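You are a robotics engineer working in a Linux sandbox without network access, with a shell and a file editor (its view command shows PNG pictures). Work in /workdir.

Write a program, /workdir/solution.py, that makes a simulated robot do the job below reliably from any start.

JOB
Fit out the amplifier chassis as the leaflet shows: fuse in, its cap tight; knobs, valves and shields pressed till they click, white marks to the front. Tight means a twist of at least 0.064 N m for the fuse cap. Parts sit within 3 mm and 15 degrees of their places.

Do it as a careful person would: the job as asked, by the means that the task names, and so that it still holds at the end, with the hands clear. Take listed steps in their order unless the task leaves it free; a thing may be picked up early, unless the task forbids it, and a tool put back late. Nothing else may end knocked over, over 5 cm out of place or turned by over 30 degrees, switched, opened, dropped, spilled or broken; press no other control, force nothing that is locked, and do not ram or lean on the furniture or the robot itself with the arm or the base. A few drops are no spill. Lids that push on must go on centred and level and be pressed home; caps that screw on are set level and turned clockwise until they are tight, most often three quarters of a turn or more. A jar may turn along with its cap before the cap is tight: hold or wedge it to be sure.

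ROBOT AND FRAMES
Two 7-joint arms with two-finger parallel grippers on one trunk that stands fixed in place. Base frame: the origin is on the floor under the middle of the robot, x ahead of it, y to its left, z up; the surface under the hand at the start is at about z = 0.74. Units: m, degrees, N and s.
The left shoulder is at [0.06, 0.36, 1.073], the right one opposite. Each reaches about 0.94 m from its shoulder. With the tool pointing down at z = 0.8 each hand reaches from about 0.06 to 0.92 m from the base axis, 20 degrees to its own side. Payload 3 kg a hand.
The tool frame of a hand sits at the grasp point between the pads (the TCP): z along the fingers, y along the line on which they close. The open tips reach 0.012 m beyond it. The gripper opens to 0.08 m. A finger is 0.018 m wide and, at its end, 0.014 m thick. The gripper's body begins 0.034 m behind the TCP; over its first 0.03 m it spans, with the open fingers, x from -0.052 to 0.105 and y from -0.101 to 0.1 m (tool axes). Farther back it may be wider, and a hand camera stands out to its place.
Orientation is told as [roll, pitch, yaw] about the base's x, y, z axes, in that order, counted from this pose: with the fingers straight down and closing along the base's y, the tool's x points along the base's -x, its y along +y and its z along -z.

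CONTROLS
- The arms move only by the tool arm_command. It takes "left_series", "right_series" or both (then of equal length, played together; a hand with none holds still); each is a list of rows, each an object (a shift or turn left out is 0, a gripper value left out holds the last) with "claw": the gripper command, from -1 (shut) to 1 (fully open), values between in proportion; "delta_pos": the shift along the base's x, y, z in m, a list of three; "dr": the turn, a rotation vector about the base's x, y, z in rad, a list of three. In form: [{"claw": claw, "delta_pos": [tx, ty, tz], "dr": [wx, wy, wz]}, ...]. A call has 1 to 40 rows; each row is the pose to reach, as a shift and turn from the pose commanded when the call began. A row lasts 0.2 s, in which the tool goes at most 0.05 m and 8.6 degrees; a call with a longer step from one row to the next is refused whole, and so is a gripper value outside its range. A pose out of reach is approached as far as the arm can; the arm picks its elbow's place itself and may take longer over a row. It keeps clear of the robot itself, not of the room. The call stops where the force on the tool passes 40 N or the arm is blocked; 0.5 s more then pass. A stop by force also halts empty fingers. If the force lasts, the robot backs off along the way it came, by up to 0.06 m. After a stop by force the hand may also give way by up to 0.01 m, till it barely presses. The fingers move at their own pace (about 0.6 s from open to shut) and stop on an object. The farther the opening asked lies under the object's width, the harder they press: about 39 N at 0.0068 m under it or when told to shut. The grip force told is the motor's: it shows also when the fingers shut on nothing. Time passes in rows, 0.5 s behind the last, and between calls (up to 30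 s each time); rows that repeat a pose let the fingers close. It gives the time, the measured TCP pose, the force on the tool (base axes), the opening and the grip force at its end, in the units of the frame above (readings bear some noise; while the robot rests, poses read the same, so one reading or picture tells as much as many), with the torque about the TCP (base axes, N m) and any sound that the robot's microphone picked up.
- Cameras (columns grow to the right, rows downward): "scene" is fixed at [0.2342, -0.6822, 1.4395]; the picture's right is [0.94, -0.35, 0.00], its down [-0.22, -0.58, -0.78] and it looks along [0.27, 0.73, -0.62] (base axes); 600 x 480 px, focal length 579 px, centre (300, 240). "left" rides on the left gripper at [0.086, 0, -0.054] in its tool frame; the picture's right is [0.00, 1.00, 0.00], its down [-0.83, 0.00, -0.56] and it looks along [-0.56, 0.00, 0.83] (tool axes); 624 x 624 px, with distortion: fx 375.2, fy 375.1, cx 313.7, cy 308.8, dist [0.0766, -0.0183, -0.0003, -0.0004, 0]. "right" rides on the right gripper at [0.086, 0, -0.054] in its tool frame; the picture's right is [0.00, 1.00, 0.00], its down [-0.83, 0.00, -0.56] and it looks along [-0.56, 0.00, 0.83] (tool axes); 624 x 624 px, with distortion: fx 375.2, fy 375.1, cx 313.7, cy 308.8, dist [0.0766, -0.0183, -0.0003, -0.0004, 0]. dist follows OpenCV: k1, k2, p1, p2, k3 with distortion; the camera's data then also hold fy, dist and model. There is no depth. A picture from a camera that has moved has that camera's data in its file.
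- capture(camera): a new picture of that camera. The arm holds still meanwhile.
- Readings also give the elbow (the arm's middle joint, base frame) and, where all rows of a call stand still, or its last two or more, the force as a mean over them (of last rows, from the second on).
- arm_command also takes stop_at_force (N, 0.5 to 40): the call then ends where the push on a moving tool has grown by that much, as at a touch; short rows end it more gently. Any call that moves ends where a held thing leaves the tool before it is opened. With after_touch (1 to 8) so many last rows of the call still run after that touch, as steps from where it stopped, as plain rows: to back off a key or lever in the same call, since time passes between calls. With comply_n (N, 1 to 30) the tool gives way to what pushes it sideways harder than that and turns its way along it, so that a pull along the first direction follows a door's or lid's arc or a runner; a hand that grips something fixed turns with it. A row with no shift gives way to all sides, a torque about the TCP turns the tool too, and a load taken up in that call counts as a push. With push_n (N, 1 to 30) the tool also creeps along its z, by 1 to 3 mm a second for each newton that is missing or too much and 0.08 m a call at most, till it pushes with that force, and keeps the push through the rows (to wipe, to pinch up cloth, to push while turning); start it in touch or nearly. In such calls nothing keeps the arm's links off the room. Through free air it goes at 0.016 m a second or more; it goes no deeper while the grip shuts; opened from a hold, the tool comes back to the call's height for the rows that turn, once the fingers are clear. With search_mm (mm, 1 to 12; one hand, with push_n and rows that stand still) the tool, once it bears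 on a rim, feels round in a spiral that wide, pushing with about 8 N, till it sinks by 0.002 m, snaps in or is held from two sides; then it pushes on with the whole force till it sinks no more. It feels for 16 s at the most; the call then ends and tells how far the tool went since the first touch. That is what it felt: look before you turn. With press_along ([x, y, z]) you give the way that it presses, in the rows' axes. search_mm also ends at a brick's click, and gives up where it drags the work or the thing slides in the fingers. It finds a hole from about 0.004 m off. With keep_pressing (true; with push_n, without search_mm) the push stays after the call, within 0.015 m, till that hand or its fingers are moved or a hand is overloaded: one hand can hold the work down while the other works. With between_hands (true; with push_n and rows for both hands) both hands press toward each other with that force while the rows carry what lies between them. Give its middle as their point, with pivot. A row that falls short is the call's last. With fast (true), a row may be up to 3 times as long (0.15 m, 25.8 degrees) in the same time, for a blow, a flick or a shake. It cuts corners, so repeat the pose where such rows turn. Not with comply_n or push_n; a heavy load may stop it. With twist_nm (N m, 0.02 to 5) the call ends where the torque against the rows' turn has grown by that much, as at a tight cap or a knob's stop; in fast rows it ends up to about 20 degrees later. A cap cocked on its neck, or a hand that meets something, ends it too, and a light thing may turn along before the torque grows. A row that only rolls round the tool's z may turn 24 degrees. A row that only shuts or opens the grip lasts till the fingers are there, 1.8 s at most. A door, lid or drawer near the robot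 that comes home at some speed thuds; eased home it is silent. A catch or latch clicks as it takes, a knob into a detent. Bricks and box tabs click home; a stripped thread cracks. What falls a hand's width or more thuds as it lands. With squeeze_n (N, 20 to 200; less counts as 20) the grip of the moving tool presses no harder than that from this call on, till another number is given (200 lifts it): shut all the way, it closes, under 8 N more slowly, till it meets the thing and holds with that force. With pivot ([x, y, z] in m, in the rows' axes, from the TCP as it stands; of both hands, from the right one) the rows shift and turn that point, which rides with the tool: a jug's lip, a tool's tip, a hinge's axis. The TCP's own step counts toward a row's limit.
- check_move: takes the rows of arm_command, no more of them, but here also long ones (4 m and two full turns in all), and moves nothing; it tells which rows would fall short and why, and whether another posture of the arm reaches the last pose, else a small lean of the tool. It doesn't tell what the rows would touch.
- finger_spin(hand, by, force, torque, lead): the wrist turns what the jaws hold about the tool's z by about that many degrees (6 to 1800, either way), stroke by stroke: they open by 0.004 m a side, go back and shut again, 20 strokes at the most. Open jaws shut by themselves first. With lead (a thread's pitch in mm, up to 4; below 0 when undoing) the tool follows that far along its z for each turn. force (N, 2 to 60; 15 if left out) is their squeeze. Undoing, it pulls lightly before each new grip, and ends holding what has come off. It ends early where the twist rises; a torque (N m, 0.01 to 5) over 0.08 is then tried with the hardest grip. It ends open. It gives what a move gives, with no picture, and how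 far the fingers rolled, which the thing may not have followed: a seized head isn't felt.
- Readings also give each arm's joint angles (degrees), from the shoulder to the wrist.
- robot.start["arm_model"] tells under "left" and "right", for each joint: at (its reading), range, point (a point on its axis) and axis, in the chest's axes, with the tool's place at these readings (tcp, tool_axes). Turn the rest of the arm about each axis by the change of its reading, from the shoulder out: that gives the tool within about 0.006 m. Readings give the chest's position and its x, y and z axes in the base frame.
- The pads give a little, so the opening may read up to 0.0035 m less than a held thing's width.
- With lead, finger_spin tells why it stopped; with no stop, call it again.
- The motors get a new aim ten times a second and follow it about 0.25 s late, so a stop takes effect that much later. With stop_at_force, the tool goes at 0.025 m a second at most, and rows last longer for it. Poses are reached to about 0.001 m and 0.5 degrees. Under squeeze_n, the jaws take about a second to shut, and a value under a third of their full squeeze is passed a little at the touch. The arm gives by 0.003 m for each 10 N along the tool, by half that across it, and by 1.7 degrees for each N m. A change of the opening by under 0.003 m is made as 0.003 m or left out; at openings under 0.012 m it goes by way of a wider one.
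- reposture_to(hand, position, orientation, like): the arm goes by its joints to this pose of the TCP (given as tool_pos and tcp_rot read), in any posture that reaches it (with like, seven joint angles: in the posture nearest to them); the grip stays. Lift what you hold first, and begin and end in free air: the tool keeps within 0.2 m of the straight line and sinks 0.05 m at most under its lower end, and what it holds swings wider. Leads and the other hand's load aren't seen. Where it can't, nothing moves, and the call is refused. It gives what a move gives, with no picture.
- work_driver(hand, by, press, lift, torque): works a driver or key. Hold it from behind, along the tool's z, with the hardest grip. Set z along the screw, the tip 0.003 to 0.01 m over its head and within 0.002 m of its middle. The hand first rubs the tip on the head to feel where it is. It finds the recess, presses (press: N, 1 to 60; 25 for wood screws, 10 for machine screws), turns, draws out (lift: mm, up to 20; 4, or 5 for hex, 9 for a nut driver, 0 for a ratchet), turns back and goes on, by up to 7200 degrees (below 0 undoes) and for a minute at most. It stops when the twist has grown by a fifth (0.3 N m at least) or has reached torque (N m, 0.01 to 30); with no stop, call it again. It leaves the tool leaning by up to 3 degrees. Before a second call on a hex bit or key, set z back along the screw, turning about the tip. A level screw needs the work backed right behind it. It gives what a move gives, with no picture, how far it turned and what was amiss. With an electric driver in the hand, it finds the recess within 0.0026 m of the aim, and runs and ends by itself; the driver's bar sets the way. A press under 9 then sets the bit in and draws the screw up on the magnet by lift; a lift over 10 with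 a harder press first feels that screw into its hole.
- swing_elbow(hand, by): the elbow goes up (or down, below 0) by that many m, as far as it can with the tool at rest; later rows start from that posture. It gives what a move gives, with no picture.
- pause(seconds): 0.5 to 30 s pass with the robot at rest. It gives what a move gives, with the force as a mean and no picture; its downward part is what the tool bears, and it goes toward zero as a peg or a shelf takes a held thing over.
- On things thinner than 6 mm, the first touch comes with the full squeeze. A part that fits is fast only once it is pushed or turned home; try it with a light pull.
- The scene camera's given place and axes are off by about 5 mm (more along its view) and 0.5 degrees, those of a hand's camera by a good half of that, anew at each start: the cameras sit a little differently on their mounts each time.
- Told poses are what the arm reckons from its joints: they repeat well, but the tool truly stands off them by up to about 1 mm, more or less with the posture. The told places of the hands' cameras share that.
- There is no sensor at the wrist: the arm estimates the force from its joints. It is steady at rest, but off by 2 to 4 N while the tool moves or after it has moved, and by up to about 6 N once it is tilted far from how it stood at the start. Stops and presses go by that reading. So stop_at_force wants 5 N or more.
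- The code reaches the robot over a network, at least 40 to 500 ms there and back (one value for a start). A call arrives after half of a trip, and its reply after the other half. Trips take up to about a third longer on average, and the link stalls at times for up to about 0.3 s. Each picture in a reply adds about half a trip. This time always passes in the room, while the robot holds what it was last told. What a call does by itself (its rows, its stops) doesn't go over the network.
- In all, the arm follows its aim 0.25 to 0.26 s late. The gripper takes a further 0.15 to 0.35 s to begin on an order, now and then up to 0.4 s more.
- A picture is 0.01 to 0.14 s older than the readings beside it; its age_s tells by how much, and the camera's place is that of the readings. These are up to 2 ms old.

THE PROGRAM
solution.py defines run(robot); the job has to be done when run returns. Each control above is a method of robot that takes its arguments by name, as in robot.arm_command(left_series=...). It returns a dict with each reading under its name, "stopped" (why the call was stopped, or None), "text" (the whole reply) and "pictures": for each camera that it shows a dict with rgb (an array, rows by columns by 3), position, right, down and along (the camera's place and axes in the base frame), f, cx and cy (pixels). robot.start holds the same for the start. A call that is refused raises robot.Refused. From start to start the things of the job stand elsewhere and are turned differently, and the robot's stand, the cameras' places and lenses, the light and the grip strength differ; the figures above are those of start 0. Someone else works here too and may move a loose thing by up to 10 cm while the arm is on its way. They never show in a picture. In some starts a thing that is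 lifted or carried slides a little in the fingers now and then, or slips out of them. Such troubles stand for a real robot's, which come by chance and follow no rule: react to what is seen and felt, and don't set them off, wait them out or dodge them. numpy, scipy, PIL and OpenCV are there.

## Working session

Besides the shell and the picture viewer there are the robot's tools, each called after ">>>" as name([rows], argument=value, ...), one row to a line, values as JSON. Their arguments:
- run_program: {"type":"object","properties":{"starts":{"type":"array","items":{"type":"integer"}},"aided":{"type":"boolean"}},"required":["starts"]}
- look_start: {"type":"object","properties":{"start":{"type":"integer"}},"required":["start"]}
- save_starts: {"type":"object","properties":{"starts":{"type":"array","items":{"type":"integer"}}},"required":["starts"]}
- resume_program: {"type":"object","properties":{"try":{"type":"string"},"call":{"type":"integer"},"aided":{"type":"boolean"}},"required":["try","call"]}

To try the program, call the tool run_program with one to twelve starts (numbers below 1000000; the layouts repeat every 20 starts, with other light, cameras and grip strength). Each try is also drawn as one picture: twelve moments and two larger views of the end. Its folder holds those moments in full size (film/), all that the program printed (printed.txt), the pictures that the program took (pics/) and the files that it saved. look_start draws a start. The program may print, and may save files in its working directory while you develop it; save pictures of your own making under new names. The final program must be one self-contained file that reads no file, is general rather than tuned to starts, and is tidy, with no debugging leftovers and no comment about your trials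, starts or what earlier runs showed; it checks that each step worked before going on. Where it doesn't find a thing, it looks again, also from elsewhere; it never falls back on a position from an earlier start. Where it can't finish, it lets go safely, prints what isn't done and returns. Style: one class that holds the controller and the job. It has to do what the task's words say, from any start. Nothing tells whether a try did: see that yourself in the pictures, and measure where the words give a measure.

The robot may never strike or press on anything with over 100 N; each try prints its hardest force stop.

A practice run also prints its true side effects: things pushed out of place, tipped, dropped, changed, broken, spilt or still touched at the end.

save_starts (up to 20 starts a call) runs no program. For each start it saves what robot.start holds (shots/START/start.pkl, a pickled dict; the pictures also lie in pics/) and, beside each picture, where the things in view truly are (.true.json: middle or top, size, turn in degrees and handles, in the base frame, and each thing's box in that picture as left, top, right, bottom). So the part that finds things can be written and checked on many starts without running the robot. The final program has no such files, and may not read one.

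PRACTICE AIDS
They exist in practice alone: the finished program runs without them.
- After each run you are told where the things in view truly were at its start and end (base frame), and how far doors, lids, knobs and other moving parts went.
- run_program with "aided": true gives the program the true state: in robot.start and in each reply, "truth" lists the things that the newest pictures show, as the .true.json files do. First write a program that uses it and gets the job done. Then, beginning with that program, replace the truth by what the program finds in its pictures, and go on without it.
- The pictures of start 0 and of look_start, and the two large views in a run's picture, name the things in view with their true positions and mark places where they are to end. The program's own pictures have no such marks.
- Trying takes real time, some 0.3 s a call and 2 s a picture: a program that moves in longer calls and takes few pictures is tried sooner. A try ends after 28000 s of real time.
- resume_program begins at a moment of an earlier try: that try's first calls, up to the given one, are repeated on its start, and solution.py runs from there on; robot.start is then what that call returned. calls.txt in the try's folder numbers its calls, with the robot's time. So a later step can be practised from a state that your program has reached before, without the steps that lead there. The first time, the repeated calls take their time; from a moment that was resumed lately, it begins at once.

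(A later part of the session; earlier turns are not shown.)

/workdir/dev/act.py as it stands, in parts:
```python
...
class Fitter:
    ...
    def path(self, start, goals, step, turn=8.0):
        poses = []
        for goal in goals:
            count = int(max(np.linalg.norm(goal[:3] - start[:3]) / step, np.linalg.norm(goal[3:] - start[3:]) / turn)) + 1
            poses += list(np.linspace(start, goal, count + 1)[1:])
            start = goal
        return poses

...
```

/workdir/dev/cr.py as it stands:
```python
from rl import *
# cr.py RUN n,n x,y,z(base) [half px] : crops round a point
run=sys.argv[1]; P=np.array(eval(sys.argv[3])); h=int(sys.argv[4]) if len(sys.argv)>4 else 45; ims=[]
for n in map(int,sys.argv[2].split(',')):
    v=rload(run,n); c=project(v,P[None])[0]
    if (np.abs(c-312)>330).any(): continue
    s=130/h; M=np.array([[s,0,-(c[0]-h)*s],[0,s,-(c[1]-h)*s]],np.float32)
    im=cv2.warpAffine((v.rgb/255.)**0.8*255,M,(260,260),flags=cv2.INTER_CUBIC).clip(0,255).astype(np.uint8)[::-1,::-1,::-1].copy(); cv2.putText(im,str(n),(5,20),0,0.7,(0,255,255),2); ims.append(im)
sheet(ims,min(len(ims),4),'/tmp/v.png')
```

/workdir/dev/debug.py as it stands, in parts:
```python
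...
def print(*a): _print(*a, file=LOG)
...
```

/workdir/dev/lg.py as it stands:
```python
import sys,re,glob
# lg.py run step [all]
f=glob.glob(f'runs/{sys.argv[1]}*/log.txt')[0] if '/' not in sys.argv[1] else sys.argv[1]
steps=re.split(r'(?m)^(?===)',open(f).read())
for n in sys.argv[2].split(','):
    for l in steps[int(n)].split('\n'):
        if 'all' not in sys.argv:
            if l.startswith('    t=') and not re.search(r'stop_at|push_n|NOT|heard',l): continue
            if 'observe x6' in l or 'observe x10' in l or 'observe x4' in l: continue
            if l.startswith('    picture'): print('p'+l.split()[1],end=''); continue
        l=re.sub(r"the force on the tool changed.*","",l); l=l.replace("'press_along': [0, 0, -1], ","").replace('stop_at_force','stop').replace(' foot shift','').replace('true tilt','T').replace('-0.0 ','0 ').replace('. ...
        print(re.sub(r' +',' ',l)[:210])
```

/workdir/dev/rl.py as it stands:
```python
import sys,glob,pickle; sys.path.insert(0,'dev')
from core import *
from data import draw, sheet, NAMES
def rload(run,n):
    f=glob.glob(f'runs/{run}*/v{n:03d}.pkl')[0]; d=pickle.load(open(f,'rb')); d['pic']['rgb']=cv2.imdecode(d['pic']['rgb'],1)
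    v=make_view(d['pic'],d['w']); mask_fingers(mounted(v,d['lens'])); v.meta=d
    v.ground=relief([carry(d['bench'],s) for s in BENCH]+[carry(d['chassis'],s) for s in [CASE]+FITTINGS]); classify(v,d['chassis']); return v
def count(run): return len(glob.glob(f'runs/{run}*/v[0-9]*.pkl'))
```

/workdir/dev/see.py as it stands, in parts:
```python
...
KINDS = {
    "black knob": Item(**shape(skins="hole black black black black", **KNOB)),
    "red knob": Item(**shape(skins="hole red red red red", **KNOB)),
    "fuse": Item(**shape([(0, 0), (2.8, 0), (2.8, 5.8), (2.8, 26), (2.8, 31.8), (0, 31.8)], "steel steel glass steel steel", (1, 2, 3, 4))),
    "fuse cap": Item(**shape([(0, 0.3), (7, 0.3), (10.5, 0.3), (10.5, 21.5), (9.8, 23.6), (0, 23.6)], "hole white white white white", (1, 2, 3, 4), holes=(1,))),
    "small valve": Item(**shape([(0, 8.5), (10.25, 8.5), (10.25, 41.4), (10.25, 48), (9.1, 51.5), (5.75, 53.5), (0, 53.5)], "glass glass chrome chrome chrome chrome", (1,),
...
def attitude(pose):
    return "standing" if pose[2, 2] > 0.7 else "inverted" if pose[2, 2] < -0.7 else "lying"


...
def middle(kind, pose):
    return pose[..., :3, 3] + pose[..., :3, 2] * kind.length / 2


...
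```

>>> run_program(starts=[264,267,270,271,272,273], aided=true)

```text
start 264: the program ran to its end; ended at 630 s after 365 calls; force stops 0; side effects: none; picture: runs/039_start264/film.png
truly, at the start (base frame, m): long fuse middle [0.515, -0.385, 0.765], turned -90.0 degrees; black pointer knob middle [0.5, 0.01, 0.757], turned -90.0 degrees; black pointer knob middle [0.5, -0.16, 0.757], turned -55.0 degrees; black pointer knob middle [0.5, -0.047, 0.757], turned -120.0 degrees; red pointer knob middle [0.5, -0.104, 0.757], turned -80.0 degrees; small valve middle [0.51, 0.145, 0.779], turned -90.0 degrees; valve shield middle [0.51, 0.22, 0.779], turned -90.0 degrees; small valve middle [0.57, 0.145, 0.779], turned -120.0 degrees; valve shield middle [0.57, 0.22, 0.779], turned -90.0 degrees; small valve middle [0.63, 0.145, 0.779], turned -75.0 degrees; valve shield middle [0.63, 0.22, 0.779], turned -90.0 degrees; power valve middle [0.655, -0.308, 0.8], turned -70.0 degrees; power valve middle [0.585, -0.308, 0.8], turned -90.0 degrees; rectifier valve middle [0.515, -0.308, 0.792], turned -125.0 degrees; fuse cap middle [0.497, -0.229, 0.761], turned 34.0 degrees; amplifier chassis middle [0.64, -0.08, 0.806], turned -90.0 degrees
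truly, at the end (base frame, m): black pointer knob middle [0.585, 0.03, 0.813], turned -90.0 degrees; black pointer knob middle [0.585, -0.08, 0.813], turned -90.0 degrees; black pointer knob middle [0.585, -0.025, 0.813], turned -90.0 degrees; red pointer knob middle [0.585, -0.135, 0.813], turned -90.0 degrees; small valve middle [0.634, -0.08, 0.83], turned -89.0 degrees; valve shield middle [0.634, -0.08, 0.832], turned -90.0 degrees; small valve middle [0.634, -0.025, 0.83], turned -90.0 degrees; valve shield middle [0.634, -0.025, 0.832], turned -90.0 degrees; small valve middle [0.634, 0.03, 0.83], turned -91.0 degrees; valve shield middle [0.634, 0.03, 0.832], turned -91.0 degrees; power valve middle [0.688, -0.077, 0.853], turned -89.0 degrees; power valve middle [0.688, -0.022, 0.853], turned -88.0 degrees; rectifier valve middle [0.688, -0.132, 0.845], turned -90.0 degrees; fuse cap middle [0.634, -0.155, 0.825], turned 44.0 degrees; amplifier chassis middle [0.64, -0.08, 0.806], turned -90.0 degrees; brown parts board middle [0.6, -0.08, 0.752], turned -90.0 degrees
inspect min 0.65 
bl bl bl res fu fu .14 .28 .34 sm sm sm shs sh sh re po po | fitted 15 sim 630s real 1148s

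start 267: the program ran to its end; ended at 894 s after 530 calls; force stops 3, the hardest at 51 N; side effects: none; picture: runs/039_start267/film.png
truly, at the start (base frame, m): long fuse middle [0.515, -0.335, 0.765], turned -90.0 degrees; black pointer knob middle [0.5, 0.06, 0.757], turned -90.0 degrees; black pointer knob middle [0.5, -0.11, 0.757], turned -55.0 degrees; black pointer knob middle [0.5, 0.003, 0.757], turned -120.0 degrees; red pointer knob middle [0.5, -0.054, 0.757], turned -80.0 degrees; small valve middle [0.51, 0.195, 0.779], turned -90.0 degrees; valve shield middle [0.51, 0.27, 0.779], turned -90.0 degrees; small valve middle [0.57, 0.195, 0.779], turned -120.0 degrees; valve shield middle [0.57, 0.27, 0.779], turned -90.0 degrees; small valve middle [0.63, 0.195, 0.779], turned -75.0 degrees; valve shield middle [0.63, 0.27, 0.779], turned -90.0 degrees; power valve middle [0.655, -0.258, 0.8], turned -70.0 degrees; power valve middle [0.585, -0.258, 0.8], turned -90.0 degrees; rectifier valve middle [0.515, -0.258, 0.792], turned -125.0 degrees; fuse cap middle [0.494, -0.41, 0.75], turned -13.0 degrees; amplifier chassis middle [0.64, -0.03, 0.806], turned -90.0 degrees
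truly, at the end (base frame, m): black pointer knob middle [0.585, -0.03, 0.813], turned -90.0 degrees; black pointer knob middle [0.586, 0.08, 0.813], turned -90.0 degrees; black pointer knob middle [0.585, 0.025, 0.813], turned -89.0 degrees; red pointer knob middle [0.585, -0.085, 0.813], turned -90.0 degrees; small valve middle [0.634, -0.03, 0.83], turned -90.0 degrees; valve shield middle [0.634, -0.03, 0.832], turned -90.0 degrees; small valve middle [0.634, 0.025, 0.83], turned -88.0 degrees; valve shield middle [0.634, 0.025, 0.832], turned 4.0 degrees; small valve middle [0.635, 0.08, 0.83], turned -91.0 degrees; valve shield middle [0.635, 0.08, 0.832], turned -113.0 degrees; power valve middle [0.688, -0.027, 0.853], turned -89.0 degrees; power valve middle [0.688, 0.028, 0.853], turned -92.0 degrees; rectifier valve middle [0.688, -0.082, 0.845], turned -93.0 degrees; fuse cap middle [0.634, -0.105, 0.825], turned 35.0 degrees; amplifier chassis middle [0.64, -0.03, 0.806], turned -90.0 degrees; brown parts board middle [0.6, -0.03, 0.752], turned -90.0 degrees
t=238 slid fuse cap [-1.7  0.   0.4] lean 4 spin -0; t=384 fuse cap (-0.006, -0.075) ok after 2 plans; t=399 slid small valve [ 0.1  0.  -0. ] lean -0 spin -8; t=512 ['heard: thud']; t=516 not seated shield; t=584 take failed shield; t=698 shield (-0.006, 0.055) ok after 8 plans; t=803 shield (-0.006, 0.11) ok after 4 plans; t=818 slid rectifier [-0.4  0.   5.6] lean -0 spin -0; inspect min 0.65 
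bls bls bls re fu U fu .20 .33 .34 sm sm sm sh sh! sh sh re po po | fitted 15 sim 894s real 1530s

start 270: the program ran to its end; ended at 792 s after 388 calls; force stops 0; side effects: none; picture: runs/039_start270/film.png
truly, at the start (base frame, m): long fuse middle [0.465, -0.285, 0.765], turned -90.0 degrees; black pointer knob middle [0.45, 0.11, 0.757], turned -90.0 degrees; black pointer knob middle [0.45, -0.06, 0.757], turned -55.0 degrees; black pointer knob middle [0.45, 0.053, 0.757], turned -120.0 degrees; red pointer knob middle [0.45, -0.004, 0.757], turned -80.0 degrees; small valve middle [0.46, 0.245, 0.779], turned -90.0 degrees; valve shield middle [0.46, 0.32, 0.779], turned -90.0 degrees; small valve middle [0.52, 0.245, 0.779], turned -120.0 degrees; valve shield middle [0.52, 0.32, 0.779], turned -90.0 degrees; small valve middle [0.58, 0.245, 0.779], turned -75.0 degrees; valve shield middle [0.58, 0.32, 0.779], turned -90.0 degrees; power valve middle [0.605, -0.208, 0.8], turned -70.0 degrees; power valve middle [0.535, -0.208, 0.8], turned -90.0 degrees; rectifier valve middle [0.465, -0.208, 0.792], turned -125.0 degrees; fuse cap middle [0.575, -0.347, 0.75], turned -7.0 degrees; amplifier chassis middle [0.59, 0.02, 0.806], turned -90.0 degrees
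truly, at the end (base frame, m): black pointer knob middle [0.535, 0.076, 0.813], turned -91.0 degrees; black pointer knob middle [0.535, 0.131, 0.813], turned -90.0 degrees; black pointer knob middle [0.535, 0.021, 0.813], turned -90.0 degrees; red pointer knob middle [0.535, -0.034, 0.813], turned -90.0 degrees; small valve middle [0.584, 0.02, 0.83], turned -90.0 degrees; valve shield middle [0.584, 0.02, 0.832], turned -90.0 degrees; small valve middle [0.584, 0.075, 0.83], turned -90.0 degrees; valve shield middle [0.584, 0.075, 0.832], turned -90.0 degrees; small valve middle [0.584, 0.13, 0.83], turned -91.0 degrees; valve shield middle [0.584, 0.13, 0.832], turned -90.0 degrees; power valve middle [0.638, 0.023, 0.853], turned -85.0 degrees; power valve middle [0.638, 0.078, 0.853], turned -90.0 degrees; rectifier valve middle [0.638, -0.032, 0.845], turned -94.0 degrees; fuse cap middle [0.584, -0.055, 0.825], turned 21.0 degrees; amplifier chassis middle [0.59, 0.02, 0.806], turned -90.0 degrees; brown parts board middle [0.55, 0.02, 0.752], turned -90.0 degrees
t=453 fuse cap (-0.006, -0.075) ok after 2 plans; t=710 rectifier (0.048, -0.052) ok after 2 plans; t=761 slid power valve [ 0. -0.  0.] lean 0 spin 6; inspect min 0.60 
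bl bl bl re fu U fu .49 .09 .22 .16 sms sm sm sh shs sh re po po | fitted 15 sim 791s real 1222s

start 271: the program ran to its end; ended at 728 s after 422 calls; force stops 0; side effects: none; picture: runs/039_start271/film.png
truly, at the start (base frame, m): long fuse middle [0.565, -0.235, 0.765], turned -90.0 degrees; black pointer knob middle [0.55, 0.16, 0.757], turned -90.0 degrees; black pointer knob middle [0.546, 0.0, 0.757], turned 29.0 degrees; black pointer knob middle [0.55, 0.103, 0.757], turned -120.0 degrees; red pointer knob middle [0.55, 0.046, 0.757], turned -80.0 degrees; small valve middle [0.56, 0.295, 0.779], turned -90.0 degrees; valve shield middle [0.546, 0.389, 0.764], turned 27.0 degrees; small valve middle [0.62, 0.295, 0.779], turned -120.0 degrees; valve shield middle [0.62, 0.37, 0.779], turned -90.0 degrees; small valve middle [0.68, 0.295, 0.779], turned -75.0 degrees; valve shield middle [0.68, 0.37, 0.779], turned -90.0 degrees; power valve middle [0.705, -0.158, 0.8], turned -70.0 degrees; power valve middle [0.635, -0.158, 0.8], turned -90.0 degrees; rectifier valve middle [0.565, -0.158, 0.792], turned -125.0 degrees; fuse cap middle [0.57, -0.3, 0.75], turned -1.0 degrees; amplifier chassis middle [0.69, 0.07, 0.806], turned -90.0 degrees
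truly, at the end (base frame, m): black pointer knob middle [0.635, 0.125, 0.813], turned -91.0 degrees; black pointer knob middle [0.635, 0.07, 0.813], turned -89.0 degrees; black pointer knob middle [0.635, 0.18, 0.813], turned -91.0 degrees; red pointer knob middle [0.635, 0.015, 0.813], turned -89.0 degrees; small valve middle [0.684, 0.07, 0.83], turned -90.0 degrees; valve shield middle [0.684, 0.18, 0.832], turned -164.0 degrees; small valve middle [0.684, 0.125, 0.83], turned -91.0 degrees; valve shield middle [0.684, 0.07, 0.832], turned -90.0 degrees; small valve middle [0.684, 0.18, 0.83], turned -91.0 degrees; valve shield middle [0.684, 0.125, 0.832], turned -88.0 degrees; power valve middle [0.738, 0.073, 0.853], turned -88.0 degrees; power valve middle [0.738, 0.128, 0.853], turned -91.0 degrees; rectifier valve middle [0.738, 0.018, 0.845], turned -87.0 degrees; fuse cap middle [0.684, -0.005, 0.825], turned 161.0 degrees; amplifier chassis middle [0.69, 0.07, 0.806], turned -90.0 degrees; brown parts board middle [0.65, 0.07, 0.752], turned -90.0 degrees
t=142 black knob (-0.055, 0.11) ok after 2 plans; t=423 fuse cap (-0.006, -0.075) ok after 2 plans; t=629 shield (-0.006, 0.11) ok after 2 plans; inspect min 0.63 
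bl bl bl re U fu fus .33 .21 .19 sm sm sm sh shs U sh re po po | fitted 15 sim 728s real 1279s

start 272: the program ran to its end; ended at 647 s after 376 calls; force stops 0; side effects: none; picture: runs/039_start272/film.png
truly, at the start (base frame, m): long fuse middle [0.465, -0.235, 0.765], turned -90.0 degrees; black pointer knob middle [0.466, 0.15, 0.757], turned 145.0 degrees; black pointer knob middle [0.45, -0.01, 0.757], turned -55.0 degrees; black pointer knob middle [0.469, 0.091, 0.757], turned -10.0 degrees; red pointer knob middle [0.45, 0.046, 0.757], turned -80.0 degrees; small valve middle [0.46, 0.295, 0.779], turned -90.0 degrees; valve shield middle [0.46, 0.37, 0.779], turned -90.0 degrees; small valve middle [0.52, 0.295, 0.779], turned -120.0 degrees; valve shield middle [0.52, 0.37, 0.779], turned -90.0 degrees; small valve middle [0.58, 0.295, 0.779], turned -75.0 degrees; valve shield middle [0.58, 0.37, 0.779], turned -90.0 degrees; power valve middle [0.605, -0.158, 0.8], turned -70.0 degrees; power valve middle [0.535, -0.158, 0.8], turned -90.0 degrees; rectifier valve middle [0.465, -0.158, 0.792], turned -125.0 degrees; fuse cap middle [0.595, -0.263, 0.761], turned -155.0 degrees; amplifier chassis middle [0.59, 0.07, 0.806], turned -90.0 degrees
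truly, at the end (base frame, m): black pointer knob middle [0.535, 0.125, 0.813], turned -92.0 degrees; black pointer knob middle [0.535, 0.18, 0.813], turned -90.0 degrees; black pointer knob middle [0.535, 0.07, 0.813], turned -88.0 degrees; red pointer knob middle [0.535, 0.015, 0.813], turned -90.0 degrees; small valve middle [0.584, 0.07, 0.83], turned -90.0 degrees; valve shield middle [0.584, 0.07, 0.832], turned -89.0 degrees; small valve middle [0.584, 0.125, 0.83], turned -89.0 degrees; valve shield middle [0.584, 0.125, 0.832], turned -90.0 degrees; small valve middle [0.584, 0.18, 0.83], turned -91.0 degrees; valve shield middle [0.584, 0.18, 0.832], turned -90.0 degrees; power valve middle [0.638, 0.073, 0.853], turned -89.0 degrees; power valve middle [0.638, 0.128, 0.853], turned -90.0 degrees; rectifier valve middle [0.638, 0.018, 0.845], turned -88.0 degrees; fuse cap middle [0.584, -0.005, 0.825], turned -155.0 degrees; amplifier chassis middle [0.59, 0.07, 0.806], turned -90.0 degrees; brown parts board middle [0.55, 0.07, 0.752], turned -90.0 degrees
inspect min 0.61 
bls bl bl re fu fu .53 .20 .03 .31 sm sm sm sh shs sh re po po | fitted 15 sim 647s real 1100s

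start 273: the program ran to its end; ended at 684 s after 358 calls; force stops 0; side effects: chassis big2 broken; picture: runs/039_start273/film.png
truly, at the start (base frame, m): long fuse middle [0.515, -0.185, 0.765], turned -90.0 degrees; black pointer knob middle [0.5, 0.21, 0.757], turned -90.0 degrees; black pointer knob middle [0.5, 0.04, 0.757], turned -55.0 degrees; black pointer knob middle [0.5, 0.153, 0.757], turned -120.0 degrees; red pointer knob middle [0.5, 0.096, 0.757], turned -80.0 degrees; small valve middle [0.51, 0.345, 0.779], turned -90.0 degrees; valve shield middle [0.51, 0.42, 0.779], turned -90.0 degrees; small valve middle [0.57, 0.345, 0.779], turned -120.0 degrees; valve shield middle [0.57, 0.42, 0.779], turned -90.0 degrees; small valve middle [0.63, 0.345, 0.779], turned -75.0 degrees; valve shield middle [0.63, 0.42, 0.779], turned -90.0 degrees; power valve middle [0.655, -0.108, 0.8], turned -70.0 degrees; power valve middle [0.585, -0.108, 0.8], turned -90.0 degrees; rectifier valve middle [0.515, -0.108, 0.792], turned -125.0 degrees; fuse cap middle [0.478, -0.002, 0.761], turned 157.0 degrees; amplifier chassis middle [0.64, 0.12, 0.806], turned -90.0 degrees
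truly, at the end (base frame, m): black pointer knob middle [0.585, 0.176, 0.813], turned -93.0 degrees; black pointer knob middle [0.585, 0.231, 0.813], turned -90.0 degrees; black pointer knob middle [0.585, 0.121, 0.813], turned -90.0 degrees; red pointer knob middle [0.585, 0.066, 0.813], turned -90.0 degrees; small valve middle [0.634, 0.12, 0.83], turned -90.0 degrees; valve shield middle [0.634, 0.12, 0.832], turned -90.0 degrees; small valve middle [0.634, 0.175, 0.83], turned -90.0 degrees; valve shield middle [0.634, 0.175, 0.832], turned -78.0 degrees; small valve middle [0.634, 0.23, 0.83], turned -91.0 degrees; valve shield middle [0.634, 0.23, 0.832], turned -90.0 degrees; power valve middle [0.655, -0.108, 0.8], turned -70.0 degrees; power valve middle [0.585, -0.108, 0.8], turned -90.0 degrees; rectifier valve middle [12.121, -7.072, -60.002], turned 45.0 degrees; fuse cap middle [0.634, 0.045, 0.825], turned 157.0 degrees; amplifier chassis middle [0.64, 0.12, 0.806], turned -90.0 degrees; brown parts board middle [0.6, 0.12, 0.752], turned -90.0 degrees
t=581 slid shield [-0.1  0.   4.4] lean 0 spin -0; t=617 ['heard: crash']; t=620 not seated rectifier; t=674 rectifier (0.048, -0.052) FAILED after 1 plans; inspect min 0.57 
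bl bls bl re fu fu .24 .12 .06 .21 sm sm sm shs sh sh re! | fitted 12 sim 684s real 1164s
```

```bash
cd /workdir; python dev/lg.py 039_start273 13 all | cut -c1-230 | head -22; grep -n "heard: crash" runs/039_start273/log.txt | cut -c1-600; echo; grep -h "left the tool" runs/0[23]*/log.txt | cut -c1-110
```

```text
== rectifier (0.048, -0.052)
 plan 1.0s rectifier rel [-124.2 -227.6 792. ] tilt 0 mark 154 | err [1.1 0.1 0. ] T 0 mark 145 left cost 1.8 standing final True [516.1 -107.9 821.5 | 0 0 30.0] -> [688.1 67.9 875 | 0 0 55.7]
 t=606.5 l n9 [516.1 -107.9 921.5 | 0 0 30.0] err [-1.4 0.2 -0.1 | 0.1 0 0.2] F [0.3, 0.8, -0.1] Tz 0.1 w 0.04 0.0398 
 picture 70 offset [-0.62 -0.48 -0.71]
 observe x1 q 0.75 rectifier rel [-125. -228.7 792. ] tilt 0 mark 143 | err [ 0.3 -1. 0. ] T 0 mark 145
 t=608.5 l n2 [515.3 -109 856.5 | 0 0 30.0] err [-1 0.8 -0.9 | 0 0 0.2] F [0.2, 1.2, 0.0] Tz 0.02 w 0.04 
 picture 71 offset [-0.9 -0.99 -0.79]
 observe x1 q 0.67 rectifier rel [-125.8 -227.7 792. ] tilt 0 mark 149 | err [-0.5 -0.1 0. ] T 0 mark 145
 observe x2 q 0.69 rectifier rel [-125.8 -227.7 792. ] tilt 0 mark 149 | err [-0.5 -0.1 -0. ] T 0 mark 145
 t=611.8 l n5 [515.4 -107.1 822.3 | 0 0 30.0] err [-0.5 0.3 -0.3 | 0 0 0.2] F [0.3, 1.5, 0.9] Tz 0.05 w 0.04 {'stop': 10} 
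 t=613 l n1 [515.4 -107.1 822.3 | 0 0 30.0] err [-0.5 0 -0.7 | -0.1 0 0.1] F [0.4, -0.2, 1.5] Tz 0.09 w 0.026 0 
 picture 72 offset [-0.71 -0.9 -0.56]
 took lens -0.07 lean 0 rectifier rel [-125.7 -227.5 792.2] tilt 0.4 mark 151 | err [ 0.6 -0.8 -0.8] T 0 mark 145
 t=615.4 l n11 [688.5 68.3 898.9 | 0 0 59.5] err [-156.6 -157.4 47.8 | -0.1 0 -26.6] F [2.5, -0.4, 0.6] Tz 0.03 w 0 ['stopped in row 4 (left hand): the held thing left the tool; the commanded pose is now the me
 entered False foot 875.8
 t=616.8 l n1 [531.9 -89.1 946.7 | -0.1 0 32.9] err [-0.2 -0.1 0.1 | 0 0 -0.1] F [3.0, -0.5, 0.8] Tz 0.05 w 0.034 0.0338 ['heard: crash'] 
 t=618.2 l n3 [531.7 -89.2 986.8 | -0.1 0 32.8] err [-0.3 -0.2 0.1 | 0 0 0.0] F [0.1, 1.1, -0.7] Tz -0.12 w 0.034 
 t=620.4 l n6 [664.4 67.8 947.5 | 0 0 0.1] err [0.1 -0.2 0 | -0.1 0.2 0.0] F [0.4, 0.0, -0.7] Tz 0 w 0.08 0.08 
 picture 73 offset [-0.91 -0.78 -0.42]
 ticks 7 shift [-0.53 -0.23] yaw 0.03 
 seated False q -0.20 dz 13.4 rectifier rel [ 48. -52. 858.9] tilt 0 mark 91 | err [-11433.5 7139.6 60860.9] T 93 mark -45
 t=624.2 l n10 [549 450.1 975 | 0 15 0.0] err [-0.5 -0.6 0.1 | 0 0 -0.0] F [1.2, 1.6, -0.9] Tz 0.09 w 0.08 0.08 
481:    t=616.8 l n1 [531.9 -89.1 946.7 | -0.1 0.0 32.9] err [-0.2 -0.1 0.1 | 0.0 0.0 -0.1] F [3.0, -0.5, 0.8] Tz 0.05 w 0.034 0.0338  ['heard: crash'] 

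    t=835.7 r n12 [737.0 -78.4 914.5 | 0.0 -0.2 39.4] err [-33.0 -231.5 56.8 | -0.3 0.0 20.5] F [1.2, -0.6, -0
    t=674.4 r n11 [640.4 -31.6 898.7 | 0.0 0.0 53.5] err [-120.6 -122.1 50.9 | -0.1 0.1 -23.3] F [-0.5, 0.9, 0
    t=624.2 r n11 [538.0 16.6 897.9 | 0.0 -5.1 51.8] err [-141.2 -142.6 50.6 | -0.3 -0.1 -26.0] F [0.8, -0.8, 
    t=553.3 r n13 [688.1 -21.7 914.1 | 0.0 -0.0 0.7] err [-102.9 -286.7 48.6 | -0.2 -0.1 -0.5] F [0.2, 2.5, -1
    t=512.5 l n10 [634.3 24.7 924.5 | 0.0 0.3 30.0] err [-31.7 120.1 -0.3 | 0.4 -0.1 0.0] F [-1.1, 0.9, -1.0] 
    t=615.4 l n11 [688.5 68.3 898.9 | 0.0 0.0 59.5] err [-156.6 -157.4 47.8 | -0.1 -0.0 -26.6] F [2.5, -0.4, 0
```

```bash
cd /workdir; python dev/lg.py 039_start267 11 | cut -c1-215 | head -64
```

```text
== shield (-0.006, 0.055)
 plan 4.6s shield rel [-70.6 300.5 779.5] tilt 0 mark -0 | err [ 0.4 -0.5 0.5] T 0 mark -180 left cost 1.3 standing final True [570.4 269.5 803 | 0 0 30.0] -> [635.4 24.1 856 | 0 0 30.0]
p68 observe x1 q 0.72 shield rel [-69.9 300.4 779.5] tilt 0 mark -0 | err [ 1.1 -0.6 0.5] T 0 mark -180
p69 observe x1 q 0.59 shield rel [-69.7 300.2 779.5] tilt 0 mark -0 | err [ 1.3 -0.7 0.5] T 0 mark -180
 observe x2 q 0.65 shield rel [-69.8 300.3 779.5] tilt 0 mark -0 | err [ 1.2 -0.7 0.5] T 0 mark -180
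 t=509.2 l n5 [570.2 270.1 804 | 0 0 30.0] err [-1 0.5 -0.9 | 0.2 0.3 0.0] F [-0.8, -0.9, -1.1] Tz 0.07 w 0.0423 {'stop': 10} 
p70 took lens -0.01 lean 0.3 shield rel [-70.7 301. 779.8] tilt 0.4 mark -1 | err [ 0.3 -1. -0.2] T 1 mark -180
 t=512.5 l n10 [634.3 24.7 924.5 | 0 0.3 30.0] err [-31.7 120.1 -0.3 | 0.4 -0.1 0.0] F [-1.1, 0.9, -1.0] Tz -0.04 w 0 ['heard: thud', 'stopped in row 7 (left hand): the held thing left the tool; the commanded p
 entered False foot 870.2
p71 ticks 8 shift [-0.16 0.12] yaw 0.14 
 seated False q 0.46 dz 3.9 shield rel [ -6. 55. 836.4] tilt 0 mark -0 | err [ 1.2 54.2 4.4] T 0 mark -180
p72p73p74p75p76p77 stock 6s: 5 loose
 plan 12.0s shield rel [-54.9 276.1 763.2] tilt 91.2 mark 89 | err [ 0.8 -0.7 -0.8] T 90 mark -90 left cost 9 standing final False [586.1 268.7 767.4 | 0 45 89.2] -> [478.9 -29.8 802.9 | 0 -46.2 0.0]
p78 observe x1 q 0.63 shield rel [-55.4 276.6 762.5] tilt 89.2 mark 90 | err [ 0.3 -0.2 -1.5] T 90 mark -90
 t=551.4 l n2 [585.6 269.3 801.7 | 0 45 89.2] err [1.3 0 22.2 | -2.7 0.6 -2.6] F [-3.8, 2.3, 4.1] Tz 0.04 w 0.0428 ['stops so far: 1, the hardest at 51 N', 'stopped in row 2 (left hand): the force on the tool p
 plan 8.8s shield rel [-55.4 276.6 762.5] tilt 89.2 mark 90 | err [ 0.3 -0.2 -1.5] T 90 mark -90 left cost 8.9 standing final False [585.2 269.3 767.4 | 0 -35 -89.7] -> [481.7 225.2 803.1 | 0 54.2 0.0]
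p79 observe x1 q 0.71 shield rel [-55.8 275.3 762.5] tilt 90.4 mark 90 | err [-0.1 -1.5 -1.5] T 90 mark -90
 t=563.5 l n2 [584.8 268 802.3 | 0 -35 -89.7] err [2 1.7 19 | 2.4 0.1 -1.2] F [-2.6, 3.8, 4.8] Tz 0.03 w 0.0426 ['stops so far: 2, the hardest at 51 N', 'stopped in row 2 (left hand): the force on the tool pass
 unreachable left [584.8 268 766.9 | 0 55 90.1] [479 -29.8 803 | 0 -35.4 0.0]
 unreachable left [584.8 268 766.9 | 0 55 90.1] [584.8 268 766.9 | 0 55 90.1]
 unreachable left [584.8 268 767.4 | 0 35 90.1] [478.5 -29.8 803 | 0 -55.4 0.0]
 unreachable left [584.8 268 767.4 | 0 35 90.1] [584.8 268 767.4 | 0 35 90.1]
 plan 41.6s shield rel [-55.8 275.3 762.5] tilt 90.4 mark 90 | err [-0.1 -1.5 -1.5] T 90 mark -90 left cost 0.8 lying final False [584.9 252.7 763.8 | 0 0 -89.9] -> [475.3 -29.8 763.9 | 0 0.4 0.0]
p80 observe x1 q 0.63 shield rel [-55.6 275.9 762.3] tilt 90.8 mark 90 | err [ 0.1 -1. -1.7] T 90 mark -90
p81 observe x1 q 0.63 shield rel [-55.6 276. 762.8] tilt 90.6 mark 90 | err [ 0.1 -0.9 -1.2] T 90 mark -90
 observe x2 q 0.63 shield rel [-55.6 275.9 762.7] tilt 90.7 mark 90 | err [ 0.1 -1. -1.3] T 90 mark -90
 t=583.3 l n5 [584.8 254.1 764.1 | 0 0 -89.9] err [-0.8 -0.8 26.8 | -0.7 0.1 0.4] F [-1.2, 1.1, 1.3] Tz -0.04 w 0.0431 {'stop': 10} ['stops so far: 2, the hardest at 51 N', "stopped in row 3 (left hand): 
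p82p83p84p85p86p87 stock 5s: 5 loose
 plan 15.1s shield rel [-54.8 276. 763.1] tilt 91 mark 89 | err [ 0.9 -0.9 -0.9] T 90 mark -90 left cost 1 lying final False [586.4 268.6 763.8 | 0 0 -91.1] -> [460.1 -29.8 764 | 0 1 0.0]
p88 observe x1 q 0.65 shield rel [-55.8 276. 762.3] tilt 90.3 mark 90 | err [-0.1 -0.9 -1.7] T 90 mark -90
 t=620.2 l n2 [585.4 268.6 798 | 0 0 -91.1] err [0.7 0.6 21.7 | 0.3 -0.4 0.0] F [-4.4, 2.1, 3.1] Tz -0.05 w 0.0426 ['stops so far: 3, the hardest at 51 N', 'stopped in row 2 (left hand): the force on the tool p
 plan 14.3s shield rel [-55.8 276. 762.3] tilt 90.3 mark 90 | err [-0.1 -0.9 -1.7] T 90 mark -90 left cost 1 lying final False [585 238.1 763.8 | 0 0 -89.7] -> [490.5 -29.8 763.9 | 0 0.3 0.0]
p89 observe x1 q 0.63 shield rel [-53.1 276.1 762.3] tilt 91.2 mark 91 | err [ 2.6 -0.8 -1.7] T 90 mark -90
p90 observe x1 q 0.62 shield rel [-55.2 275.9 762.6] tilt 90.6 mark 90 | err [ 0.5 -0.9 -1.4] T 90 mark -90
 observe x2 q 0.62 shield rel [-55.2 276.2 762.8] tilt 90.7 mark 90 | err [ 0.5 -0.6 -1.2] T 90 mark -90
 t=631.5 l n5 [584.9 239.1 764.7 | 0 0 -89.9] err [0.6 -0.2 -0.6 | -0.2 0.1 0.2] F [-1.0, 1.3, 0.0] Tz 0.07 w 0.0431 {'stop': 10} ['stops so far: 3, the hardest at 51 N'] 
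p91 took lens -0.00 lean 90.4 shield rel [-54.7 276.4 763.4] tilt 90.2 mark 90 | err [ 1. -0.4 0.4] T 90 mark -90
p92 track q 1.14 [0.01 0. 0. ] lean 90.4->90.4 spin 0 shield rel [-156.9 0.1 783.1] tilt 89.9 mark 180 | err [ 1.4 -1. 0.1] T 90 mark -2
 t=640.8 l n8 [490.5 -29.8 761.9 | 0 0.3 0.0] err [0.5 -0.1 1.3 | -0.4 0.1 0.1] F [0.7, 1.3, 0.8] Tz 0.08 w 0.0277 {'stop': 6} ['stops so far: 3, the hardest at 51 N', "stopped in row 8 (left hand): 
 plan 7.3s shield rel [-157.1 0.3 763.5] tilt 90 mark -180 | err [ 1.2 1.2 -0.5] T 90 mark 0 left cost 8.1 standing final False [460.7 -30.9 767.4 | 0 -45 0.1] -> [481.1 225.2 803 | 0 45 0.0]
p93 observe x1 q 0.65 shield rel [-155.7 -1.1 762.8] tilt 90.4 mark 180 | err [ 2.7 -0.2 -1.2] T 90 mark 0
p94 observe x1 q 0.86 shield rel [-157.2 -0.9 763.4] tilt 89.6 mark -179 | err [ 1.2 0. -0.6] T 90 mark 0
 observe x2 q 0.71 shield rel [-156.8 -1.3 763.4] tilt 89.7 mark 180 | err [ 1.6 -0.4 -0.6] T 90 mark 0
 t=654.4 l n5 [460.3 -31.4 767.7 | 0 -45 -0.1] err [-0.5 0.6 -0.4 | 0.1 -0.1 0.2] F [-0.9, 1.4, -0.4] Tz 0.05 w 0.0426 {'stop': 10} ['stops so far: 3, the hardest at 51 N'] 
p95 took lens 0.00 lean 45.1 shield rel [-157.2 -0.5 763.9] tilt 90.1 mark -180 | err [ 1.2 -0.6 -0.1] T 90 mark -2
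p96 track q 1.54 [ 0.04 -0. 0.04] lean 45.1->45.1 spin 0 shield rel [-162.5 255.5 797.9] tilt 0.4 mark -179 | err [ 0.2 -0.6 -0.1] T 0 mark -86
 t=663.2 l n8 [480.8 226.4 802.1 | 0 45.1 0.0] err [-0.2 0.4 1.7 | 0.5 -0.1 0.1] F [-2.6, 0.9, 6.1] Tz 0.04 w 0.0283 {'stop': 6} ['stops so far: 3, the hardest at 51 N'] 
 plan 4.5s shield rel [-162.6 257.1 779.5] tilt 0 mark -179 | err [ 1.2 -0. 0.5] T 0 mark -86 left cost 1.3 standing final True [478.2 226 803 | 0 0 30.0] -> [635.2 24.2 856 | 0 0 30.0]
p97 observe x1 q 0.69 shield rel [-162.8 256.6 779.5] tilt 0 mark -180 | err [ 0.9 -0.5 0.5] T 0 mark -86
p98 observe x1 q 0.52 shield rel [-162.7 256.1 779.5] tilt 0 mark -180 | err [ 1. -1. 0.5] T 0 mark -86
 observe x2 q 0.60 shield rel [-162.7 256.3 779.5] tilt 0 mark 180 | err [ 1. -0.8 0.5] T 0 mark -86
 t=674.9 l n5 [477.2 226.7 803.7 | 0 0 30.0] err [-0.1 0.3 -0.3 | 0.1 -0.1 -0.1] F [-0.9, 1.5, 2.2] Tz 0.03 w 0.0423 {'stop': 10} ['stops so far: 3, the hardest at 51 N'] 
p99 took lens -0.00 lean -0.1 shield rel [-163.1 257.3 779.4] tilt 0.4 mark 180 | err [ 0.6 -0.9 -0.6] T 1 mark -86
p100 track q 1.23 [-0.01 0. -0. ] lean -0.1->-0.1 spin 0 shield rel [ -6.3 55.2 900.9] tilt 0.4 mark 180 | err [ 0.9 -0.5 -0.1] T 1 mark -86
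 ticks 7 shift [ 0.03 -0.15] yaw 0.09 
 t=687.8 l n36 [634.7 24.8 856.4 | 0 -0.1 30.0] err [0.2 0.2 0.6 | 0.1 0 -0.1] F [-1.5, 0.2, 1.0] Tz 0.07 w 0.0283 {'stop': 6} ['stops so far: 3, the hardest at 51 N', "stopped in row 36 (left hand): 
 entered True foot 802.6
 t=697.1 l n22 [634.9 25 854.6 | 0 0 0.0] err [0.4 -0.5 20.2 | 0.1 -0.2 0.2] F [-1.2, 0.4, 1.5] Tz 0.02 w 0 {'stop': 28} ['heard: snap', 'stops so far: 3, the hardest at 51 N', "stopped in row 18 (left hand): 
```

```bash
cd /workdir; grep -l "crash" runs/*/log.txt; for f in runs/0[23]*/log.txt; do awk -v f=$f '/^==/{n=$0} /DROP/{print substr(f,6,12), n, $0}' $f; done | grep -i "valve\|rectifier" | cut -c1-120; python dev/cr.py 039_start267 72,73,78,80,81,82,88,90 0.59,0.27,0.77 110; python - <<'EOF'
import sys; sys.path.insert(0,'dev')
from rl import *
np.set_printoptions(precision=3,suppress=True)
for n in (78,88):
    d=rload('039_start267',n).meta
    print([(a,middle(KINDS[a],b),attitude(b)) for a,b in d['loose'] if a=='shield']); print([(t['centre'],t['tilt']) for t in d['truth'] if 'shield' in t['name']])
EOF
```

```text
runs/039_start273/log.txt
032_start225 == small valve (-0.006, 0.0)    DROP [-130.35  226.01  836.  ]
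032_start225 == power valve (0.048, 0.058)    DROP [ -53.52 -229.03  826.36]
032_start230 == small valve (-0.006, 0.0)    DROP [-26.86  38.47 836.04]
032_start230 == rectifier (0.048, -0.052)    DROP [ -96.05 -197.4   878.01]
032_start232 == small valve (-0.006, 0.0)    DROP [-110.04  188.5   836.03]
032_start232 == power valve (0.048, 0.058)    DROP [-77.84  23.11 877.01]
032_start233 == small valve (-0.006, 0.11)    DROP [ -8.48 147.93 838.95]
032_start233 == rectifier (0.048, -0.052)    DROP [ 46.82 -52.46 878.  ]
032_start235 == small valve (-0.006, 0.055)    DROP [-56.91 191.28 839.99]
032_start235 == power valve (0.048, 0.058)    DROP [ 49.    58.03 877.02]
032_start238 == small valve (-0.006, 0.0)    DROP [-47.86  75.45 836.01]
032_start238 == rectifier (0.048, -0.052)    DROP [-125.46 -226.88  878.  ]
033_start230 == small valve (-0.006, 0.11)    DROP [ -7.02 149.21 838.85]
033_start230 == power valve (0.048, 0.058)    DROP [ -22.69 -146.38  900.99]
033_start232 == small valve (-0.006, 0.11)    DROP [ -6.71 109.85 838.76]
033_start232 == rectifier (0.048, -0.052)    DROP [-119.53  -11.    877.  ]
033_start233 == small valve (-0.006, 0.0)    DROP [-69.39 112.12 836.01]
033_start233 == power valve (0.048, 0.058)    DROP [ -53.08 -228.63  826.32]
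033_start235 == small valve (-0.006, 0.11)    DROP [ -7.75 186.87 839.63]
033_start235 == power valve (0.048, 0.058)    DROP [ -24.96 -146.43  901.  ]
033_start238 == small valve (-0.006, 0.055)    DROP [ -6.55  55.96 839.23]
033_start238 == power valve (0.048, 0.058)    DROP [ -54.64 -226.67  900.99]
033_start244 == small valve (-0.006, 0.0)    DROP [-108.3   187.3   836.01]
033_start244 == rectifier (0.048, -0.052)    DROP [-124.07 -226.19  878.03]
[('shield', array([0.792, 0.039, 0.754]), 'lying'), ('shield', array([0.586, 0.245, 0.763]), 'lying')]
[([0.634, -0.03, 0.832], 0), ([0.585, 0.246, 0.764], 90), ([0.63, 0.27, 0.779], 0)]
[('shield', array([0.792, 0.039, 0.755]), 'lying'), ('shield', array([0.586, 0.245, 0.763]), 'lying')]
[([0.634, -0.03, 0.832], 0), ([0.585, 0.246, 0.764], 90), ([0.635, 0.271, 0.779], 0)]
```

View /tmp/v.png

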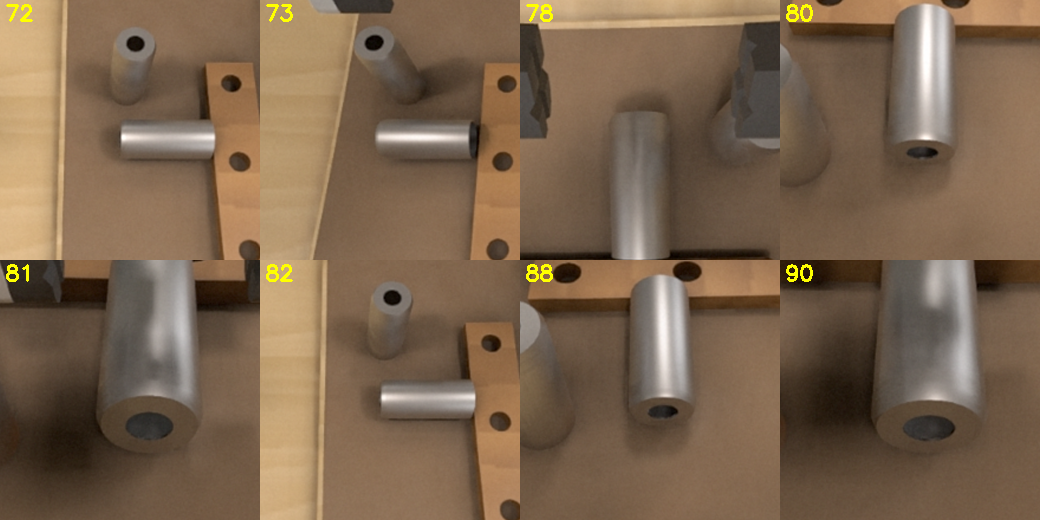

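```bash
cd /workdir; grep -n "observe x10.*shield\|observe x6.*shield\|stock\|^==" runs/039_start267/log.txt | cut -c1-150 | head -40; python dev/cr.py 039_start267 0,1,2,3,4,7,8,9 0.792,0.039,0.754 70
```

```text
26:   observe x10 q 0.54 shield rel [153.7  68.4 755.3] tilt 87.9 mark 102 | err [ 161.9 -229.8  -23.7] true tilt 0 mark -180
29:   observe x10 q 0.86 shield rel [-126.6  299.1  779.5] tilt 0.0 mark -0 | err [ 0.3 -0.5  0.5] true tilt 0 mark -180
30:   observe x10 q 0.75 shield rel [-66.6 298.8 779.5] tilt 0.0 mark -0 | err [ 0.4 -0.5  0.5] true tilt 0 mark -180
40:  stock 251s: 15 loose
41:== black knob (-0.055, 0.11)
76:== black knob (-0.055, 0.055)
106:== black knob (-0.055, 0.0)
136:== red knob (-0.055, -0.055)
166:== fuse (-0.006, -0.075)
196:== fuse cap (-0.006, -0.075)
327:== small valve (-0.006, 0.0)
362:== small valve (-0.006, 0.055)
390:== small valve (-0.006, 0.11)
418:== shield (-0.006, 0.0)
443:== shield (-0.006, 0.055)
477:   observe x6 q 0.59 shield rel [150.8  69.8 754. ] tilt 89.5 mark 92 | err [158.   69.4 -78. ] true tilt 0 mark -180
481:   observe x6 q 0.75 shield rel [-54.9 276.1 763.2] tilt 91.2 mark 89 | err [ 0.8 -0.7 -0.8] true tilt 90 mark -90
482:  stock 6s: 5 loose
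524:   observe x6 q 0.64 shield rel [150.8  69.2 754.7] tilt 90.8 mark -88 | err [158.   68.8 -77.3] true tilt 0 mark -180
528:   observe x6 q 0.74 shield rel [-54.8 276.  763.1] tilt 91.0 mark 89 | err [ 0.9 -0.9 -0.9] true tilt 90 mark -90
529:  stock 5s: 5 loose
600:== shield (-0.006, 0.11)
618:   observe x6 q 0.57 shield rel [145.9  39.2 754.7] tilt 90.5 mark -116 | err [153.2 -16.5 -77.3] true tilt 0 mark -86
619:  stock 5s: 4 loose
638:   observe x6 q 0.49 shield rel [142.9  41.5 754.4] tilt 90.6 mark 53 | err [150.2 -14.2 -77.6] true tilt 0 mark -86
639:  stock 5s: 4 loose
658:   observe x6 q 0.63 shield rel [ -5.3 301.6 779.5] tilt 0.0 mark -0 | err [ 0.6 -0.3  0.5] true tilt 0 mark 175
659:  stock 5s: 4 loose
685:== rectifier (0.048, -0.052)
719:== power valve (0.048, 0.058)
747:== power valve (0.048, 0.003)
```

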